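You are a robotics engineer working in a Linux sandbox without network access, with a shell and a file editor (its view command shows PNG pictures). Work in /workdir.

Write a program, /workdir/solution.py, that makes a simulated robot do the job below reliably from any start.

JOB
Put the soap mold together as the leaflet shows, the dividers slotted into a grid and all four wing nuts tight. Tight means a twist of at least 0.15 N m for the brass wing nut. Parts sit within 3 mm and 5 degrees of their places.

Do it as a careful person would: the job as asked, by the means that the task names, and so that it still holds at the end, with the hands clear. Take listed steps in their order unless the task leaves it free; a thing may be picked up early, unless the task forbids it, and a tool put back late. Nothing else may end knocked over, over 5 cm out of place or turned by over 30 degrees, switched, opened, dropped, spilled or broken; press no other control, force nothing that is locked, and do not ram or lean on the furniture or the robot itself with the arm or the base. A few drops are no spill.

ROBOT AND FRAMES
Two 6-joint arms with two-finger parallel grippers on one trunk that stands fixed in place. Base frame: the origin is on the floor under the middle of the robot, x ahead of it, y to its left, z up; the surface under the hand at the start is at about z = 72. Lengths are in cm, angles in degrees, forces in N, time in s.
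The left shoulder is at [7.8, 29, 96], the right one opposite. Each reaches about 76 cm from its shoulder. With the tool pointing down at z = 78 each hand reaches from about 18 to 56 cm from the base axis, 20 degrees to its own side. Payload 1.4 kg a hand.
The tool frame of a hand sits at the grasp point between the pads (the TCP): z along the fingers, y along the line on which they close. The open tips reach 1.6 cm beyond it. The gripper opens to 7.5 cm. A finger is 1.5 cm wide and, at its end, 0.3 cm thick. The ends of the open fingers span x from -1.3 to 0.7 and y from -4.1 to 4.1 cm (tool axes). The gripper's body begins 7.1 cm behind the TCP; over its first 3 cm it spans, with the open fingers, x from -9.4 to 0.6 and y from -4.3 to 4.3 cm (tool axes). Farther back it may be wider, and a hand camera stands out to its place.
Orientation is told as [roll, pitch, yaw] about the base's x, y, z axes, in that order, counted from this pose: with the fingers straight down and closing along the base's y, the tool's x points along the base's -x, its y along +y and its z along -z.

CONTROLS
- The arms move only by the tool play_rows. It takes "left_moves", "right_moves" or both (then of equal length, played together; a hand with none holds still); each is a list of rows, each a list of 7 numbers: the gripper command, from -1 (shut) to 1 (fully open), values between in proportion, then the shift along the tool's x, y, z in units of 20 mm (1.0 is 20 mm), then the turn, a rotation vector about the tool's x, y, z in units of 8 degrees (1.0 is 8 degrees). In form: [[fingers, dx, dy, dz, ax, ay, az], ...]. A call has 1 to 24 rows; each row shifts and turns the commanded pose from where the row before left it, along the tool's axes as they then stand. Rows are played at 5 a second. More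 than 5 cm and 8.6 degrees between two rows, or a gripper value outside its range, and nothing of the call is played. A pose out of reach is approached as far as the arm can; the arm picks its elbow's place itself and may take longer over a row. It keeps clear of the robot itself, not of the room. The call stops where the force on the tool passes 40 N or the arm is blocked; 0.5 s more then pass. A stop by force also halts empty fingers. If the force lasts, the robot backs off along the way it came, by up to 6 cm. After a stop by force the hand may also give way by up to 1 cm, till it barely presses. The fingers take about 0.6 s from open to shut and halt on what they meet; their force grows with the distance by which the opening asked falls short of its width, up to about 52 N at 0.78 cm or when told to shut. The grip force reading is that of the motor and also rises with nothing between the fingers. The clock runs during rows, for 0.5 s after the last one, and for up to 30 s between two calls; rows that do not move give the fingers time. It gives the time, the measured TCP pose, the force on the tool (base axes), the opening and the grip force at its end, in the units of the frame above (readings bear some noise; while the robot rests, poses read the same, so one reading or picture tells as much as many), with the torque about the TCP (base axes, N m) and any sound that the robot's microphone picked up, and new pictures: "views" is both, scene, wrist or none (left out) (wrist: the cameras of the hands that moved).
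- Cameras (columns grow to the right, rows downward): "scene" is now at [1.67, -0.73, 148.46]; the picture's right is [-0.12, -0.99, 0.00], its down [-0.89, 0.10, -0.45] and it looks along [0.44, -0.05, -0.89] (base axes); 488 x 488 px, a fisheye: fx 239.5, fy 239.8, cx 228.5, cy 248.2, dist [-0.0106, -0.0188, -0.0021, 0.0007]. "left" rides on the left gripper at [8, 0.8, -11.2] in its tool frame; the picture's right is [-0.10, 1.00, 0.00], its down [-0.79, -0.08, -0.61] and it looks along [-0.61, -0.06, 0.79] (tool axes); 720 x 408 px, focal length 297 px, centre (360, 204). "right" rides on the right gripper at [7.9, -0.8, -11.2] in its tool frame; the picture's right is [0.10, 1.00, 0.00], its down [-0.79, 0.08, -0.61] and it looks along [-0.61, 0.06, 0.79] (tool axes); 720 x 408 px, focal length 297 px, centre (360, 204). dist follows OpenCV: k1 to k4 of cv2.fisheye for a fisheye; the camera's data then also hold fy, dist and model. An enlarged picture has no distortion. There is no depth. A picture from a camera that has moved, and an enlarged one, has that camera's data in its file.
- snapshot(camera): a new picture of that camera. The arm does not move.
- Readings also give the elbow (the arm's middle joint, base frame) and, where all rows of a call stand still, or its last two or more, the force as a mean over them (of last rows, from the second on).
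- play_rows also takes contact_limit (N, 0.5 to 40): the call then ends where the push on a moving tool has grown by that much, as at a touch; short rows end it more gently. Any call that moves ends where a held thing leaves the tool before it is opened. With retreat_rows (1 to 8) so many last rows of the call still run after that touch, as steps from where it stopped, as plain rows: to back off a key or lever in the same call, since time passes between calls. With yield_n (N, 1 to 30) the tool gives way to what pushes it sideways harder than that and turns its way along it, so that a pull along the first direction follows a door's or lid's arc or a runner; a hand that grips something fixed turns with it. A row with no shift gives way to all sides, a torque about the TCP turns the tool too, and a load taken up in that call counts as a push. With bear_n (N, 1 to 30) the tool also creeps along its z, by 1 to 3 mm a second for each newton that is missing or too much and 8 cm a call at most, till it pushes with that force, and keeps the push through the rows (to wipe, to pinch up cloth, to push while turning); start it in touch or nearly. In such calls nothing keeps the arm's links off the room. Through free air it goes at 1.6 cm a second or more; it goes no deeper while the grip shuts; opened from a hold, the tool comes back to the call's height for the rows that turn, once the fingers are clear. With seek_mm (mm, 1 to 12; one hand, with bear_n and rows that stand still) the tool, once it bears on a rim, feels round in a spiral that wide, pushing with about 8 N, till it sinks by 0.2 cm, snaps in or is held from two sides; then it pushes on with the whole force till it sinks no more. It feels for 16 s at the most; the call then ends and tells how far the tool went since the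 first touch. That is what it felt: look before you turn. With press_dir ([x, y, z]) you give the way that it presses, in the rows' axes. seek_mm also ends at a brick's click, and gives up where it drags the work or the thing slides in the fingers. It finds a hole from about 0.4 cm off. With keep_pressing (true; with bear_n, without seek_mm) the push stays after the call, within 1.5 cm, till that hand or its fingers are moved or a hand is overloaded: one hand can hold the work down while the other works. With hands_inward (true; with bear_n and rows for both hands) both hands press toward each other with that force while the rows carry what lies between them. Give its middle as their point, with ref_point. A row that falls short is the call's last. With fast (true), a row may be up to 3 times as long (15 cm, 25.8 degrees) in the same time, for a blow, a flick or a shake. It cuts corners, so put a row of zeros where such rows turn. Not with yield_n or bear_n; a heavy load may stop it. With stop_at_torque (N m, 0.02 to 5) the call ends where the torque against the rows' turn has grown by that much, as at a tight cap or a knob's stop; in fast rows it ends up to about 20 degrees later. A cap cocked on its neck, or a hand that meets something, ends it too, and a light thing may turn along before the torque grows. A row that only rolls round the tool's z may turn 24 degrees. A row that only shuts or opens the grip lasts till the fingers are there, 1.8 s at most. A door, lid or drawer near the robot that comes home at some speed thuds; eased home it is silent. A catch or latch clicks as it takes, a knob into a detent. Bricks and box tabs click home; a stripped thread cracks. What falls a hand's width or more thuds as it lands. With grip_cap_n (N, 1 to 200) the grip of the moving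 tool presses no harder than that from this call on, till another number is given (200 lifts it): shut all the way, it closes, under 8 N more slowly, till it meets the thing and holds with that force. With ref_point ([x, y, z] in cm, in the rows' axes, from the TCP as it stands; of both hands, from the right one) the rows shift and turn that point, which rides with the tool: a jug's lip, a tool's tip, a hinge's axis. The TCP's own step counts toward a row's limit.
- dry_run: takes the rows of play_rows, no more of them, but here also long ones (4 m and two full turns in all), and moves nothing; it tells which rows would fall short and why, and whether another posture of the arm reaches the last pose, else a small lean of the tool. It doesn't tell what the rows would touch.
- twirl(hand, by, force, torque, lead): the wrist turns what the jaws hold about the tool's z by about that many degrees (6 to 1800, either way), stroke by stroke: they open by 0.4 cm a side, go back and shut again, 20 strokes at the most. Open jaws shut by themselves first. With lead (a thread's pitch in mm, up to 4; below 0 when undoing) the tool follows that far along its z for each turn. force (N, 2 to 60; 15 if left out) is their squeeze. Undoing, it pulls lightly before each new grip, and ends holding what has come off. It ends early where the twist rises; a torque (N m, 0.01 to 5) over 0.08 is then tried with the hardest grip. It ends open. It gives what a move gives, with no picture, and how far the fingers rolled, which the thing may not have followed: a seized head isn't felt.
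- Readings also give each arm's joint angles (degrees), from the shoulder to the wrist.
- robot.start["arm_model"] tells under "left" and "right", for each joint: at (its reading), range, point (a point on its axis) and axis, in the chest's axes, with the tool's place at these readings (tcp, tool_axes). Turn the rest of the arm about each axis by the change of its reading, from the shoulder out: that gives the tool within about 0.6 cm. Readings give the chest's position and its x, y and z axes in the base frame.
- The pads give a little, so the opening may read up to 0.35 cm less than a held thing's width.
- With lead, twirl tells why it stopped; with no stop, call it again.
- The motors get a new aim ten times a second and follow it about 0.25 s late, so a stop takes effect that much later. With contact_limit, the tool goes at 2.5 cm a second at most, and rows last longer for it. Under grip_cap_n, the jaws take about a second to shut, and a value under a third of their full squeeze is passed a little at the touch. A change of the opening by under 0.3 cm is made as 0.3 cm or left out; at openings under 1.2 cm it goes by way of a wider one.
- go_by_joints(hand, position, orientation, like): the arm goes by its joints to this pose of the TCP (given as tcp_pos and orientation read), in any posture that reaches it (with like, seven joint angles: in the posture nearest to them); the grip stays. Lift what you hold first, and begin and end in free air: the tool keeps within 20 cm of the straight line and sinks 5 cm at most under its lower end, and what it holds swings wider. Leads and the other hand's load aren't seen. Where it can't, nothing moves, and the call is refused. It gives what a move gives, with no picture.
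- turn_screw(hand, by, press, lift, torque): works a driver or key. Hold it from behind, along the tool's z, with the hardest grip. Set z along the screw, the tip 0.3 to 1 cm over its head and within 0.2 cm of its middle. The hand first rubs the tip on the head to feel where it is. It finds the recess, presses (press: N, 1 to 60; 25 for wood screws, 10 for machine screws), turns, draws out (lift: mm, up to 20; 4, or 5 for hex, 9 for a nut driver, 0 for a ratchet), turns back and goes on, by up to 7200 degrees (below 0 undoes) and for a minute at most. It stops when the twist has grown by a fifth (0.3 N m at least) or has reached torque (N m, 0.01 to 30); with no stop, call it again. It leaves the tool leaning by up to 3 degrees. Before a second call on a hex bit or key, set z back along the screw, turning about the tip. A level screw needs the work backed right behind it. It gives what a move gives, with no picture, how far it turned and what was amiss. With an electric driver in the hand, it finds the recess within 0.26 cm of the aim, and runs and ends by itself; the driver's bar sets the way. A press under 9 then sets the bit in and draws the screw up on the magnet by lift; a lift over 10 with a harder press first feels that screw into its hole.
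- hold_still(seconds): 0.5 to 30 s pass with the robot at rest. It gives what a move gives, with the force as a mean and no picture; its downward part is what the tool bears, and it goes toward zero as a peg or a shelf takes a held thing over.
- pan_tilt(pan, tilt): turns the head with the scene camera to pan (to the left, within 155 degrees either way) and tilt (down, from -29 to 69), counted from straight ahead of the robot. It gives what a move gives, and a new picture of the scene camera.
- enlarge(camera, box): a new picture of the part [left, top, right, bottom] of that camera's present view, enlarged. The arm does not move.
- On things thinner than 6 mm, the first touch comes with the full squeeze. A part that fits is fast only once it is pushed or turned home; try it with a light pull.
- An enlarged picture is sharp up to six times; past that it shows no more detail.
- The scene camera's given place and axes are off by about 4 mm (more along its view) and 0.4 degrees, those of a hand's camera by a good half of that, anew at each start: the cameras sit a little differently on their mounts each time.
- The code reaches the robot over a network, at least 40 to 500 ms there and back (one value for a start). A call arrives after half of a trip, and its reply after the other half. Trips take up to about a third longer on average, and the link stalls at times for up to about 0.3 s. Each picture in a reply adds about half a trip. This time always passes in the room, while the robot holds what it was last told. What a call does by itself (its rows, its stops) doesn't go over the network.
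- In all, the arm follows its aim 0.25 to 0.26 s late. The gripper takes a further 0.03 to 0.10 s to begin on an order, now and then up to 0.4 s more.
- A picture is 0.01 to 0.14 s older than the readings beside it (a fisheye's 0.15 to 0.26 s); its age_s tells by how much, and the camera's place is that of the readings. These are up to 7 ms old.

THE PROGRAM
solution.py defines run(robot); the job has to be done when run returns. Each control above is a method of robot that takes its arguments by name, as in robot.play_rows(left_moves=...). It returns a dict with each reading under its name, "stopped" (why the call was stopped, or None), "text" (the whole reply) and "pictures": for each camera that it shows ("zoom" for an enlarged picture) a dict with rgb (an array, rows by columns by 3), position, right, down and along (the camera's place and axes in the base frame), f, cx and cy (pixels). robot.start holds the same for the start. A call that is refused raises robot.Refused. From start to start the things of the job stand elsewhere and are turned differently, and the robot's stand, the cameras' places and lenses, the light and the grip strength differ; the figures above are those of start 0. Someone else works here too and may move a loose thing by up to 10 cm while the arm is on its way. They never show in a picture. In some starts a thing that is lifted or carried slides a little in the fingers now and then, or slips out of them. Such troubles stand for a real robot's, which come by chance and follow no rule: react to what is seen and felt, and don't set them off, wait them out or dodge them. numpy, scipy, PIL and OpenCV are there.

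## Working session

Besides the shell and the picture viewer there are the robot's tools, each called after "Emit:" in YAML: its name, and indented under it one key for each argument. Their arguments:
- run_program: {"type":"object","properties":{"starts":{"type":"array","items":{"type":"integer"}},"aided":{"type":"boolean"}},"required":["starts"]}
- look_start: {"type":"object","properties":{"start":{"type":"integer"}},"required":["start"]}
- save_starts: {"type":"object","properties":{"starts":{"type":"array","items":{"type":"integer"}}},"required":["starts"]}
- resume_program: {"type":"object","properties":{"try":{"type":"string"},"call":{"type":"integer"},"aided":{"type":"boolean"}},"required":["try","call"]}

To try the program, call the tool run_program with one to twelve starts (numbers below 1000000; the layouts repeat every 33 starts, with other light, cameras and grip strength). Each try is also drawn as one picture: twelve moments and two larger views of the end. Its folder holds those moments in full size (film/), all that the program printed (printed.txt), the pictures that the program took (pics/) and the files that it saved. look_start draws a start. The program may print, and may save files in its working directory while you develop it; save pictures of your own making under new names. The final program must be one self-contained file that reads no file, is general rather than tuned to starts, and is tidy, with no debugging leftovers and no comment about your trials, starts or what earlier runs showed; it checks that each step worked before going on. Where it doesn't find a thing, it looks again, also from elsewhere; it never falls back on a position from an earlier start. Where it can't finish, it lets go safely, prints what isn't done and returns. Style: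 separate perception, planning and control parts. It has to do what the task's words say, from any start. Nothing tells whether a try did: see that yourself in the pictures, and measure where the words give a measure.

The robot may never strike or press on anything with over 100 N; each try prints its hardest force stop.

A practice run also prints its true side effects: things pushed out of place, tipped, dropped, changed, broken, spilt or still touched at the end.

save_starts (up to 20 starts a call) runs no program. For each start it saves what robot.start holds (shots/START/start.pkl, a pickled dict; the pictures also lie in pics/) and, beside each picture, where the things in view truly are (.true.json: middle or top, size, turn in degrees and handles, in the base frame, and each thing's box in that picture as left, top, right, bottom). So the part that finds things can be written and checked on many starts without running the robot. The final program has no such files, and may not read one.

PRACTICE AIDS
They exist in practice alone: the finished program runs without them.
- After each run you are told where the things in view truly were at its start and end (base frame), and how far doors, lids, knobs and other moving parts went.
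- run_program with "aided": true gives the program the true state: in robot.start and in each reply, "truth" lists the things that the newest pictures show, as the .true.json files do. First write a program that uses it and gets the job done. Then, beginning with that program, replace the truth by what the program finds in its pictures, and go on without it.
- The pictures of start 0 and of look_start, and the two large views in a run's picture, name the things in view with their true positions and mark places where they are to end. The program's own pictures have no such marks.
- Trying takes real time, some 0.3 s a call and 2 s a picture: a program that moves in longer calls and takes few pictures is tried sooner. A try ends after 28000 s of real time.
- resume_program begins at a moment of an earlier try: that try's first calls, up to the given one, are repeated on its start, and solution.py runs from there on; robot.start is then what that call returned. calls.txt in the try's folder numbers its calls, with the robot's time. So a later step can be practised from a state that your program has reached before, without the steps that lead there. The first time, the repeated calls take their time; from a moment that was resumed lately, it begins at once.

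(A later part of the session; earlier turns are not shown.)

Emit:
run_program:
  starts: [0,3,7,11,12]
  aided: true

```text
start 0: the program ran to its end; ended at 98 s after 40 calls; force stops 0; side effects: none; picture: runs/021_start0/film.png
truly, at the start (base frame, cm): long mold wall middle [49.6, 15.8, 74.5], turned 1.0 degrees; short mold wall middle [59.3, -30.0, 74.5], turned -83.0 degrees; dark clamp bar middle [38.5, -48.8, 72.6], turned -29.0 degrees; long mold wall middle [59.3, 23.2, 74.5], turned -4.0 degrees; short mold wall middle [68.0, -28.6, 74.5], turned -96.0 degrees; dark clamp bar middle [56.3, 46.7, 72.6], turned 139.0 degrees; long white divider middle [49.4, 33.7, 75.0], turned 2.0 degrees; long white divider middle [49.5, 29.5, 75.0], turned 2.0 degrees; short green divider middle [45.6, -20.9, 75.0], turned 5.0 degrees; short green divider middle [46.0, -25.1, 75.0], turned 5.0 degrees; short green divider middle [46.4, -29.3, 75.0], turned 5.0 degrees; short green divider middle [46.8, -33.5, 75.0], turned 5.0 degrees; brass wing nut middle [40.3, -7.5, 72.7], turned 163.0 degrees; brass wing nut middle [35.6, -20.3, 72.7], turned -95.0 degrees; brass wing nut middle [36.9, 5.0, 72.7], turned 28.0 degrees; brass wing nut middle [39.4, -38.6, 72.7], turned 1.0 degrees
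truly, at the end (base frame, cm): long mold wall middle [49.6, 15.8, 74.5], turned 1.0 degrees; short mold wall middle [59.3, -30.0, 74.5], turned -83.0 degrees; dark clamp bar middle [38.5, -48.8, 72.6], turned -29.0 degrees; long mold wall middle [59.3, 23.2, 74.5], turned -4.0 degrees; short mold wall middle [68.0, -28.6, 74.5], turned -96.0 degrees; dark clamp bar middle [56.3, 46.7, 72.6], turned 139.0 degrees; short green divider middle [45.6, -20.9, 75.0], turned 5.0 degrees; short green divider middle [46.0, -25.1, 75.0], turned 5.0 degrees; short green divider middle [46.4, -29.3, 75.0], turned 5.0 degrees; short green divider middle [46.8, -33.5, 75.0], turned 5.0 degrees; brass wing nut middle [40.0, -7.5, 72.7], turned 163.0 degrees; brass wing nut middle [35.6, -20.3, 72.7], turned -95.0 degrees; brass wing nut middle [35.1, 7.6, 72.7], turned 43.0 degrees; brass wing nut middle [39.4, -38.6, 72.7], turned 1.0 degrees; soap mold base middle [55.0, -2.0, 76.8], turned -90.0 degrees; wide divider holder middle [46.2, -27.2, 73.0], turned -85.0 degrees
22 69s FLIP 5 -12 roll 3 -> (90, [71.5, 74.0]) q 0.14 lies [-0.4   0.99]
22 69s skip [40.93 -7.34 72.74]
30 84s FLIP 25 0 roll 0 -> (90, [71.5, 74.0]) q 0.49 lies [-0.1  -1.31]
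40 97s FLIP 25 0 roll 19 -> (90, [71.5, 74.0]) q 0.45 lies [-0.12 -1.84]
40 97s skip [ 39.8  -37.52  72.71]
40 97s skip [ 37.07 -20.16  72.74]
wall 115 s, cpu 27 s, 41 calls

start 3: the program ran to its end; ended at 154 s after 77 calls; force stops 0; side effects: none; picture: runs/021_start3/film.png
truly, at the start (base frame, cm): long mold wall middle [57.0, 18.9, 74.5], turned -2.0 degrees; short mold wall middle [36.7, 1.9, 74.5], turned 102.0 degrees; dark clamp bar middle [56.9, -49.1, 72.6], turned -5.0 degrees; long mold wall middle [47.3, 24.4, 74.5], turned 3.0 degrees; short mold wall middle [61.6, -32.1, 74.5], turned 83.0 degrees; dark clamp bar middle [39.0, 43.7, 72.6], turned 129.0 degrees; long white divider middle [59.4, 37.1, 75.0], turned 7.0 degrees; long white divider middle [59.9, 33.0, 75.0], turned 7.0 degrees; short green divider middle [47.3, -22.6, 75.0], turned -9.0 degrees; short green divider middle [46.7, -26.7, 75.0], turned -9.0 degrees; short green divider middle [46.0, -30.9, 75.0], turned -9.0 degrees; short green divider middle [45.3, -35.0, 75.0], turned -9.0 degrees; brass wing nut middle [34.1, -10.3, 72.7], turned -91.0 degrees; brass wing nut middle [29.1, -14.4, 72.7], turned -142.0 degrees; brass wing nut middle [31.2, 3.2, 72.7], turned -98.0 degrees; brass wing nut middle [53.4, -42.5, 72.7], turned -15.0 degrees
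truly, at the end (base frame, cm): long mold wall middle [57.0, 18.9, 74.5], turned -2.0 degrees; short mold wall middle [36.7, 1.9, 74.5], turned 102.0 degrees; dark clamp bar middle [56.9, -49.1, 72.6], turned -5.0 degrees; long mold wall middle [47.3, 24.4, 74.5], turned 3.0 degrees; short mold wall middle [61.6, -32.1, 74.5], turned 83.0 degrees; dark clamp bar middle [39.0, 43.7, 72.6], turned 129.0 degrees; long white divider middle [59.4, 37.1, 75.0], turned 7.0 degrees; long white divider middle [59.9, 33.0, 75.0], turned 7.0 degrees; short green divider middle [47.3, -22.6, 75.0], turned -9.0 degrees; short green divider middle [46.7, -26.7, 75.0], turned -9.0 degrees; short green divider middle [46.0, -30.9, 75.0], turned -9.0 degrees; short green divider middle [45.3, -35.0, 75.0], turned -9.0 degrees; brass wing nut middle [36.6, -10.3, 72.7], turned -111.0 degrees; brass wing nut middle [30.4, -16.6, 72.7], turned -131.0 degrees; brass wing nut middle [31.2, 3.2, 72.7], turned -98.0 degrees; brass wing nut middle [53.7, -41.4, 72.7], turned -32.0 degrees
13 41s skip [32.99  2.91 72.75]
30 79s FLIP 25 0 roll -19 -> (90, [71.5, 74.0]) q 0.23 lies [ 0.25 -0.98]
40 91s FLIP 25 0 roll -18 -> (90, [71.5, 74.0]) q 0.42 lies [-0.08 -1.22]
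52 115s FLIP 5 0 roll -1 -> (90, [71.5, 74.0]) q 0.39 lies [ 0.19 -1.35]
55 118s not there
67 142s FLIP 25 0 roll 2 -> (90, [71.5, 74.0]) q 0.31 lies [ 0.05 -0.81]
77 154s FLIP 25 0 roll 19 -> (90, [71.5, 74.0]) q 0.42 lies [ 0.22 -1.39]
wall 154 s, cpu 30 s, 78 calls

start 7: the program ran to its end; ended at 172 s after 84 calls; force stops 0; side effects: none; picture: runs/021_start7/film.png
truly, at the start (base frame, cm): long mold wall middle [54.3, 12.9, 74.5], turned 6.0 degrees; short mold wall middle [61.0, -35.8, 74.5], turned -109.0 degrees; dark clamp bar middle [47.4, -53.3, 72.6], turned 32.0 degrees; long mold wall middle [55.2, 18.6, 74.5], turned 3.0 degrees; short mold wall middle [70.3, -32.6, 74.5], turned -93.0 degrees; dark clamp bar middle [64.8, 43.5, 72.6], turned -142.0 degrees; long white divider middle [54.5, 29.9, 75.0], turned 2.0 degrees; long white divider middle [54.7, 25.7, 75.0], turned 2.0 degrees; short green divider middle [44.5, -28.3, 75.0], turned 3.0 degrees; short green divider middle [44.7, -32.5, 75.0], turned 3.0 degrees; short green divider middle [44.9, -36.7, 75.0], turned 3.0 degrees; short green divider middle [45.1, -40.9, 75.0], turned 3.0 degrees; brass wing nut middle [32.4, 5.6, 72.7], turned 128.0 degrees; brass wing nut middle [36.9, -1.7, 72.7], turned -93.0 degrees; brass wing nut middle [39.3, 4.5, 72.7], turned 54.0 degrees; brass wing nut middle [44.0, 5.9, 72.7], turned 102.0 degrees
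truly, at the end (base frame, cm): long mold wall middle [54.3, 12.9, 74.5], turned 6.0 degrees; short mold wall middle [61.0, -35.8, 74.5], turned -109.0 degrees; dark clamp bar middle [47.4, -53.3, 72.6], turned 32.0 degrees; long mold wall middle [55.2, 18.6, 74.5], turned 3.0 degrees; short mold wall middle [70.3, -32.6, 74.5], turned -93.0 degrees; dark clamp bar middle [64.8, 43.5, 72.6], turned -142.0 degrees; long white divider middle [54.5, 29.9, 75.0], turned 2.0 degrees; short green divider middle [44.5, -28.3, 75.0], turned 3.0 degrees; short green divider middle [44.7, -32.5, 75.0], turned 3.0 degrees; short green divider middle [44.9, -36.7, 75.0], turned 3.0 degrees; short green divider middle [45.1, -40.9, 75.0], turned 3.0 degrees; brass wing nut middle [30.5, 3.9, 72.7], turned 156.0 degrees; brass wing nut middle [38.7, -1.6, 72.7], turned -98.0 degrees; brass wing nut middle [37.1, 5.9, 72.7], turned 42.0 degrees; soap mold base middle [60.0, -7.0, 76.8], turned -90.0 degrees; narrow divider holder middle [54.6, 27.8, 73.0], turned -88.0 degrees
13 43s skip [43.72  5.82 72.74]
22 68s FLIP 5 0 roll -0 -> (90, [71.5, 74.0]) q 0.27 lies [ 0.08 -1.25]
30 78s FLIP 5 0 roll 20 -> (90, [71.5, 74.0]) q 0.45 lies [ 0.07 -1.17]
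49 114s FLIP 25 12 roll -18 -> (90, [71.5, 74.0]) q 0.38 lies [-0.29 -1.3 ]
59 127s FLIP 25 12 roll -20 -> (90, [71.5, 74.0]) q 0.28 lies [-0.34 -1.53]
76 161s FLIP 5 0 roll -19 -> (90, [71.5, 74.0]) q 0.24 lies [ 0.31 -0.71]
84 172s FLIP 5 0 roll -19 -> (90, [71.5, 74.0]) q 0.25 lies [-0.09 -0.77]
wall 162 s, cpu 32 s, 85 calls

start 11: the program ran to its end; ended at 162 s after 95 calls; force stops 0; side effects: none; picture: runs/021_start11/film.png
truly, at the start (base frame, cm): long mold wall middle [52.9, 22.5, 74.5], turned 174.0 degrees; short mold wall middle [65.6, -32.4, 74.5], turned -130.0 degrees; dark clamp bar middle [47.8, -43.3, 72.6], turned -11.0 degrees; long mold wall middle [55.5, 28.9, 74.5], turned -4.0 degrees; short mold wall middle [33.2, -28.0, 74.5], turned -111.0 degrees; dark clamp bar middle [39.0, 49.6, 72.6], turned 35.0 degrees; long white divider middle [52.0, 39.1, 75.0], turned 0.0 degrees; long white divider middle [52.0, 34.9, 75.0], turned 0.0 degrees; short green divider middle [46.5, -19.4, 75.0], turned 2.0 degrees; short green divider middle [46.7, -23.6, 75.0], turned 2.0 degrees; short green divider middle [46.8, -27.8, 75.0], turned 2.0 degrees; short green divider middle [46.9, -32.0, 75.0], turned 2.0 degrees; brass wing nut middle [32.7, -9.4, 72.7], turned 80.0 degrees; brass wing nut middle [29.8, 21.9, 72.7], turned 73.0 degrees; brass wing nut middle [24.6, -10.3, 72.7], turned -3.0 degrees; brass wing nut middle [29.1, 5.6, 72.7], turned -150.0 degrees
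truly, at the end (base frame, cm): long mold wall middle [52.9, 22.5, 74.5], turned 174.0 degrees; short mold wall middle [65.6, -32.4, 74.5], turned -130.0 degrees; dark clamp bar middle [47.8, -43.3, 72.6], turned -11.0 degrees; long mold wall middle [55.5, 28.9, 74.5], turned -4.0 degrees; short mold wall middle [33.2, -28.0, 74.5], turned -111.0 degrees; dark clamp bar middle [39.0, 49.6, 72.6], turned 35.0 degrees; long white divider middle [52.0, 39.1, 75.0], turned 0.0 degrees; long white divider middle [52.0, 34.9, 75.0], turned 0.0 degrees; short green divider middle [46.5, -19.4, 75.0], turned 2.0 degrees; short green divider middle [46.7, -23.6, 75.0], turned 2.0 degrees; short green divider middle [46.8, -27.8, 75.0], turned 2.0 degrees; short green divider middle [46.9, -32.0, 75.0], turned 2.0 degrees; brass wing nut middle [27.3, 23.0, 72.7], turned 47.0 degrees; narrow divider holder middle [52.0, 37.0, 73.0], turned -90.0 degrees; soap mold base middle [55.0, 3.0, 76.8], turned -90.0 degrees
30 74s FLIP 25 -12 roll -19 -> (90, [71.5, 74.0]) q 0.42 lies [ 0.42 -1.82]
40 85s FLIP 25 -12 roll -20 -> (90, [71.5, 74.0]) q 0.27 lies [ 0.4  -1.86]
56 108s FLIP 5 0 roll -17 -> (90, [71.5, 74.0]) q 0.14 up [-0.11 -0.63]
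65 120s FLIP 25 0 roll -3 -> (90, [71.5, 74.0]) q 0.34 lies [-0.12 -1.47]
74 131s FLIP 25 0 roll -21 -> (90, [71.5, 74.0]) q 0.35 lies [ 0.05 -1.27]
85 150s FLIP 5 0 roll -2 -> (90, [71.5, 74.0]) q 0.45 lies [ 0.17 -1.33]
95 162s FLIP 5 0 roll -19 -> (90, [71.5, 74.0]) q 0.55 lies [ 0.27 -1.57]
wall 165 s, cpu 31 s, 96 calls

start 12: the program ran to its end; ended at 127 s after 45 calls; force stops 0; side effects: none; picture: runs/021_start12/film.png
truly, at the start (base frame, cm): long mold wall middle [52.7, 27.9, 74.5], turned -6.0 degrees; short mold wall middle [55.5, -23.6, 74.5], turned -96.0 degrees; dark clamp bar middle [30.9, -31.9, 72.6], turned 100.0 degrees; long mold wall middle [53.0, 33.6, 74.5], turned 0.0 degrees; short mold wall middle [69.9, -20.4, 74.5], turned 14.0 degrees; dark clamp bar middle [48.2, 51.4, 72.6], turned -180.0 degrees; long white divider middle [46.5, 45.1, 75.0], turned 2.0 degrees; long white divider middle [46.6, 40.9, 75.0], turned 2.0 degrees; short green divider middle [44.1, -13.6, 75.0], turned 5.0 degrees; short green divider middle [44.4, -17.8, 75.0], turned 5.0 degrees; short green divider middle [44.8, -22.0, 75.0], turned 5.0 degrees; short green divider middle [45.1, -26.2, 75.0], turned 5.0 degrees; brass wing nut middle [35.4, 27.9, 72.7], turned -26.0 degrees; brass wing nut middle [37.6, 0.2, 72.7], turned -15.0 degrees; brass wing nut middle [68.3, 8.7, 72.7], turned -94.0 degrees; brass wing nut middle [28.9, -18.5, 72.7], turned 130.0 degrees
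truly, at the end (base frame, cm): long mold wall middle [52.7, 27.9, 74.5], turned -6.0 degrees; short mold wall middle [55.5, -23.6, 74.5], turned -96.0 degrees; long mold wall middle [53.0, 33.6, 74.5], turned 0.0 degrees; short mold wall middle [69.9, -20.4, 74.5], turned 14.0 degrees; dark clamp bar middle [48.2, 51.4, 72.6], turned -180.0 degrees; long white divider middle [46.5, 45.1, 75.0], turned 2.0 degrees; long white divider middle [46.6, 40.9, 75.0], turned 2.0 degrees; short green divider middle [44.1, -13.6, 75.0], turned 5.0 degrees; short green divider middle [44.4, -17.8, 75.0], turned 5.0 degrees; short green divider middle [44.8, -22.0, 75.0], turned 5.0 degrees; short green divider middle [45.1, -26.2, 75.0], turned 5.0 degrees; brass wing nut middle [35.4, 27.9, 72.7], turned -26.0 degrees; brass wing nut middle [37.7, 1.7, 72.7], turned -16.0 degrees; brass wing nut middle [28.3, -12.6, 72.6], turned 124.0 degrees; soap mold base middle [55.0, 8.0, 76.8], turned -90.0 degrees; wide divider holder middle [44.6, -19.9, 73.0], turned -85.0 degrees
17 62s not there
34 99s FLIP 5 12 roll 14 -> (90, [71.5, 74.0]) q 0.21 lies [ 0.21 -0.52]
45 126s FLIP 5 0 roll 19 -> (90, [71.5, 74.0]) q 0.35 lies [-0.19 -0.92]
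45 126s skip [69.14  8.77 72.75]
45 126s skip [35.7  28.98 72.74]
wall 128 s, cpu 25 s, 46 calls
```

```bash
cd /workdir; ls; ls dev dev/src; wc -l dev/src/*.py
```

```text
__pycache__
dev
pics
runs
shots
solution.py
start0
dev:
calls.py
e1.py
e10.py
e11.py
e12.py
e13.py
e14.py
e15.py
e2.py
e3.py
e4.py
e5.py
e6.py
e7.py
e8.py
e9.py
ed.py
explib.py
kin.py
layouts.pkl
lib.py
mk.sh
mont.py
plot.py
rig.py
src
t1.py
t1.txt
t10.py
t11.py
t12.py
t13.py
t14.py
t15.py
t16.py
t17.py
t18.py
t19.py
t2.py
t20.py
t21.py
t22.py
t23.py
t24.py
t25.py
t26.py
t3.py
t4.py
t5.py
t6.py
t7.py
t8.py
t9.py

dev/src:
a_geometry.py
b_models.py
c_vision.py
c_vision2.py
d_arm.py
e_plan.py
f_control.py
g_calib.py
h_skills.py
   113 dev/src/a_geometry.py
   198 dev/src/b_models.py
   313 dev/src/c_vision.py
   265 dev/src/c_vision2.py
   140 dev/src/d_arm.py
   562 dev/src/e_plan.py
   232 dev/src/f_control.py
    63 dev/src/g_calib.py
   312 dev/src/h_skills.py
  2198 total
```

```bash
cd /workdir; cat dev/src/a_geometry.py dev/src/b_models.py
```

```text
"""Assembles the soap mold with two soft arms, steered by the cameras.

Parts of this file: geometry, part models, perception, arm model, planning, control, the job.
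Lengths are in cm; angles are in radians unless a name or a comment says degrees.
"""
import collections
import itertools

import cv2
import numpy as np
from scipy import ndimage
from scipy.optimize import least_squares
from scipy.spatial import ConvexHull
from scipy.spatial.transform import Rotation

# ======================================================================================
# Geometry
# ======================================================================================

X, Y, Z = np.eye(3)
DEG = np.pi / 180
TOOL_DOWN = np.diag([-1.0, 1.0, -1.0])


class Trouble(Exception):
    """A step did not work out."""


def unit(v):
    v = np.asarray(v, float)
    return v / np.maximum(np.linalg.norm(v, axis=-1, keepdims=True), 1e-12)


def length(v):
    return float(np.linalg.norm(v))


def wrap(angle):
    return (angle + np.pi) % (2 * np.pi) - np.pi


def turn(vector):
    """The rotation matrix of a rotation vector."""
    return cv2.Rodrigues(np.array(vector, float))[0]


def turn_of(rotation):
    """The rotation vector of a rotation matrix."""
    return Rotation.from_matrix(rotation).as_rotvec()


def frame(position=(0, 0, 0), rotation=None):
    pose = np.eye(4)
    pose[:3, 3] = position
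    if rotation is not None:
        pose[:3, :3] = rotation
    return pose


def flat(x, y, z, yaw=0.0):
    return frame((x, y, z), turn(Z * yaw))


def inverse(pose):
    return frame(-pose[:3, :3].T @ pose[:3, 3], pose[:3, :3].T)


def apply(pose, points):
    return np.asarray(points, float) @ pose[:3, :3].T + pose[:3, 3]


def yaw_of(pose):
    return float(np.arctan2(pose[1, 0], pose[0, 0]))


def shifted(pose, shift):
    return frame(pose[:3, 3] + shift, pose[:3, :3])


def twisted(pose, twist, pivot):
    """The pose after a shift twist[:3] and a turn twist[3:] about the pivot."""
    rotation = turn(twist[3:])
    return frame(pivot + rotation @ (pose[:3, 3] - pivot) + twist[:3], rotation @ pose[:3, :3])


def twist_between(start, end):
    return np.r_[end[:3, 3] - start[:3, 3], turn_of(end[:3, :3] @ start[:3, :3].T)]


def blend(start, end, share):
    return twisted(start, twist_between(start, end) * share, start[:3, 3])


def angle_between(a, b):
    return float(np.arccos(np.clip(unit(a) @ unit(b), -1, 1)))


def tool_rotation(degrees):
    """The tool's axes for [roll, pitch, yaw] as the robot tells them."""
    return Rotation.from_euler("xyz", degrees, degrees=True).as_matrix() @ TOOL_DOWN


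def tool_degrees(rotation):
    return Rotation.from_matrix(rotation @ TOOL_DOWN).as_euler("xyz", degrees=True)


def tool_axes(approach, closing):
    """The tool's axes with z along approach and y as near to closing as can be."""
    z = unit(approach)
    y = unit(closing - z * (closing @ z))
    return np.column_stack([np.cross(y, z), y, z])


# ======================================================================================
# Models of the kit and of the gripper, as unions of convex solids
# ======================================================================================

TABLE_Z = 72.0
PLATE = np.array([21.0, 29.0, 2.0])
STUD_X, STUD_Y, STUD_TOP = 8.55, 11.2, 9.7
WALL_HEIGHT, DIVIDER_HEIGHT, BAR_HEIGHT = 5.0, 4.4, 1.2
HOLE_SIDE = 0.25                      # a long wall's holes lie this far behind its middle
WHITE_PLACES = (-2.4, 2.4)
GREEN_PLACES = (-6.3, -2.1, 2.1, 6.3)
RACK_PITCH, RACK_FLOOR = 4.2, 0.8
HUB, WING_SPAN, WING_TIP = 1.5, 3.4, 1.53     # a nut: the widths of its hub and wings, the height of the tips

TABLE, PINE, OAK, RACK, DARK, SHEET, WHITE, GREEN, BRASS, STEEL, HOLE, FINGER, ROBOT, UNKNOWN = range(14)


class Solid:
    """The convex hull of some corners: its face planes and its edges.

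    A decal is a thin patch that shows only its upper (1) or lower (-1) outline.
    """

    def __init__(self, corners, material, decal=0):
        corners = np.array(corners, float)
        hull = ConvexHull(corners)
        _, first, face = np.unique(hull.equations.round(4) + 0.0, axis=0, return_index=True,
                                   return_inverse=True)
        self.corners, self.material = corners[hull.vertices], material
        self.planes = hull.equations[first]
        self.edges = []
        for i, j in zip(*np.nonzero(hull.neighbors > np.arange(len(face))[:, None])):
            normals = self.planes[face[[i, hull.neighbors[i, j]]], :3]
            if normals[0] @ normals[1] < 0.9999 and not (decal and (decal * normals[:, 2]).max() < 0.5):
                self.edges.append((*corners[np.delete(hull.simplices[i], j)], *normals))


def box(x, y, z, material, decal=0):
    return Solid(list(itertools.product(x, y, z)), material, decal)


def slab(outline, y, material):
    """An outline in x and z, drawn out along y."""
    return Solid([(x, side, z) for x, z in outline for side in y], material)


def round_solid(x, y, rings, material, decal=0, sides=12):
    """A body of revolution about an upright axis, from (height, radius) pairs."""
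    angles = (np.arange(sides) + 0.5) * 2 * np.pi / sides
    grow = 2 / (1 + np.cos(np.pi / sides))
    return Solid([(x + grow * r * np.cos(a), y + grow * r * np.sin(a), z)
                  for z, r in rings for a in angles], material, decal)


def panel(x0, x1, z0, z1, cuts):
    """A rectangle with its corners cut: bottom left, bottom right, top right, top left."""
    a, b, c, d = cuts
    return [(x0, z0 + a), (x0 + a, z0), (x1 - b, z0), (x1, z0 + b),
            (x1, z1 - c), (x1 - c, z1), (x0 + d, z1), (x0, z1 - d)]


def both(half):
    return (-half, half)


class Shape:
    """Solids, with points spread along their edges for matching against pictures."""

    def __init__(self, solids, spacing=0.2):
        self.solids = solids
        rows = []
        for solid in solids:
            for a, b, n1, n2 in solid.edges:
                count = max(1, int(round(length(b - a) / spacing)))
                for i in range(count):
                    rows.append(np.r_[a + (b - a) * (i + 0.5) / count, unit(b - a), n1, n2,
                                      length(b - a) / count, (i * 0.618034 + len(rows) * 1e-9) % 1])
        rows = np.array(rows)
        self.points, self.tangents = rows[:, 0:3], rows[:, 3:6]
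        self.normals1, self.normals2 = rows[:, 6:9], rows[:, 9:12]
        self.spacing, self.rank = rows[:, 12], rows[:, 13]
        self.crease = (self.normals1 * self.normals2).sum(1) < 0.8
        corners = np.vstack([solid.corners for solid in solids])
        self.low, self.high = corners.min(0), corners.max(0)
        self.corners = np.array(list(itertools.product(*zip(self.low, self.high))))


def base_shape():
    top = PLATE[2]
    solids = [box(both(PLATE[0] / 2), both(PLATE[1] / 2), (0, top), OAK),
              box(both(6.5), both(10.0), (top, top + 0.01), SHEET, decal=1)]
    for x, y in itertools.product(both(STUD_X), both(STUD_Y)):
        solids.append(round_solid(x, y, [(top, 0.29), (STUD_TOP - 0.2, 0.29), (STUD_TOP, 0.17)], STEEL))
    return Shape(solids)


def long_wall_shape():
    h, cut = WALL_HEIGHT / 2, 0.15
    solids = [box(both(13.4), (-0.6, 1.1), both(h), PINE),
              slab(panel(-10.45, 10.45, -h, h, [cut] * 4), (-1.1, -0.6), PINE),
              slab(panel(11.95, 13.4, -h, h, [cut, 0, 0, cut]), (-1.1, -0.6), PINE),
              slab(panel(-13.4, -11.95, -h, h, [0, cut, cut, 0]), (-1.1, -0.6), PINE)]
    solids += [round_solid(x, HOLE_SIDE, [(h, 0.35), (h + 0.01, 0.35)], HOLE, decal=1)
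               for x in both(STUD_Y)]
    return Shape(solids)


def short_wall_shape():
    h, cut, lead = WALL_HEIGHT / 2, 0.25, 0.15
    near, far = WHITE_PLACES[1] - 0.25, WHITE_PLACES[1] + 0.25
    return Shape([slab(panel(-7.65, 7.65, -h, h, [cut] * 4), (-0.25, 0.7), PINE),
                  slab(panel(-near, near, -h, h, [lead] * 4), (-0.7, -0.25), PINE),
                  slab(panel(far, 7.65, -h, h, [lead, cut, cut, lead]), (-0.7, -0.25), PINE),
                  slab(panel(-7.65, -far, -h, h, [cut, lead, lead, cut]), (-0.7, -0.25), PINE)])


def divider_shape(half, slots, up, material):
    """A divider whose slots open upward (up = 1) or downward (up = -1)."""
    h, cut = DIVIDER_HEIGHT / 2, 0.2
    stops = [-half] + [x + side for x in slots for side in both(0.25)] + [half]
    outlines = [panel(-half, half, -h, 0, [cut, cut, 0, 0])]
    outlines += [panel(a, b, 0, h, [0, 0, cut, cut]) for a, b in zip(stops[::2], stops[1::2])]
    return Shape([slab([(x, up * z) for x, z in outline], both(0.2), material) for outline in outlines])


def bar_shape():
    h = BAR_HEIGHT / 2
    return Shape([box(both(9.9), both(1.0), both(h), DARK)]
                 + [round_solid(x, 0, [(h, 0.35), (h + 0.01, 0.35)], HOLE, decal=1)
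                    for x in both(STUD_X)])


def nut_shape():
    """The origin is the middle of the hub's underside; the wings spread along x and rise along z."""
    wing = [(0.7, 0.3), (1.5, 0.7), (WING_SPAN / 2, WING_TIP), (1.33, 1.9), (0.62, 1.03)]
    return Shape([round_solid(0, 0, [(0, HUB / 2), (0.95, HUB / 2), (1.07, 0.63)], BRASS, sides=16),
                  round_solid(0, 0, [(1.07, 0.33), (1.08, 0.33)], UNKNOWN, decal=1),
                  round_solid(0, 0, [(-0.01, 0.39), (0, 0.39)], UNKNOWN, decal=-1)]
                 + [slab([(side * x, z) for x, z in wing], both(0.15), BRASS) for side in both(1)],
                 spacing=0.1)


def rack_shape(half_x, half_y, rail_x):
    """A divider holder; its dividers run along x."""
    return Shape([box(both(half_x), both(half_y), (0, RACK_FLOOR), RACK)]
                 + [box((x - 0.6, x + 0.6), both(half_y), (RACK_FLOOR, 2.0), RACK) for x in both(rail_x)])


SHAPES = {
    "base": base_shape(),
    "long wall": long_wall_shape(),
    "short wall": short_wall_shape(),
    "white divider": divider_shape(10.9, GREEN_PLACES, 1, WHITE),
    "green divider": divider_shape(7.1, WHITE_PLACES, -1, GREEN),
    "bar": bar_shape(),
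    "nut": nut_shape(),
    "white rack": rack_shape(9.0, 4.2, 7.9),
    "green rack": rack_shape(5.2, 8.4, 4.1),
    "leaflet": Shape([slab([(0, 0), (0, 0.4), (14.0, 26.5), (14.5, 26.3)], both(21.0), SHEET)], spacing=0.5),
}


FINGER_TIP = np.array([0.1, 0.0, 1.55])
FINGER_SECTIONS = [(1.55, -0.52, 0.24), (-1.14, -2.52, 0.72), (-3.9, -4.24, 1.87), (-6.3, -9.0, 2.6)]


def finger_shape(side, material, sections):
    """A finger in tool axes, with its pad at y = 0, from sections of (z, least x, thickness)."""
    return Shape([Solid([(x, side * y, z) for z, back, thick in pair for x in (back, 0.7) for y in (0, thick)],
                        material) for pair in zip(sections, sections[1:])])


FINGERS = {side: finger_shape(side, ROBOT, FINGER_SECTIONS) for side in both(1)}
PALM = Shape([box((-9.4, 0.7), both(4.3), (-10.1, -6.3), ROBOT),
              round_solid(-4.4, 0, [(-19.5, 3.2), (-10.1, 3.2)], ROBOT)], spacing=1.0)
CAMERA_STICK = Shape([box((6.3, 9.6), both(2.2), (-13.5, -9.9), ROBOT),
                      box((0.0, 7.0), both(1.5), (-14.0, -11.0), ROBOT)], spacing=1.0)
ARM_LINKS = [Shape([round_solid(0, 0, [(-4.5, radius), (span + 4.5, radius)], ROBOT, sides=8)], spacing=5.0)
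             for span, radius in ((26.4, 5.0), (25.2, 6.0), (7.4, 4.8))]


class Body:
    """A thing in the room with its believed pose."""

    def __init__(self, kind, pose, shape=None):
        self.kind, self.pose = kind, pose
        self.shape = shape or SHAPES[kind]

    @property
    def position(self):
        return self.pose[:3, 3]


def gripper_bodies(tool, width):
    return [Body("robot", tool @ frame((0, side * width / 2, 0)), FINGERS[side]) for side in both(1)] \
        + [Body("robot", tool, PALM)]
```

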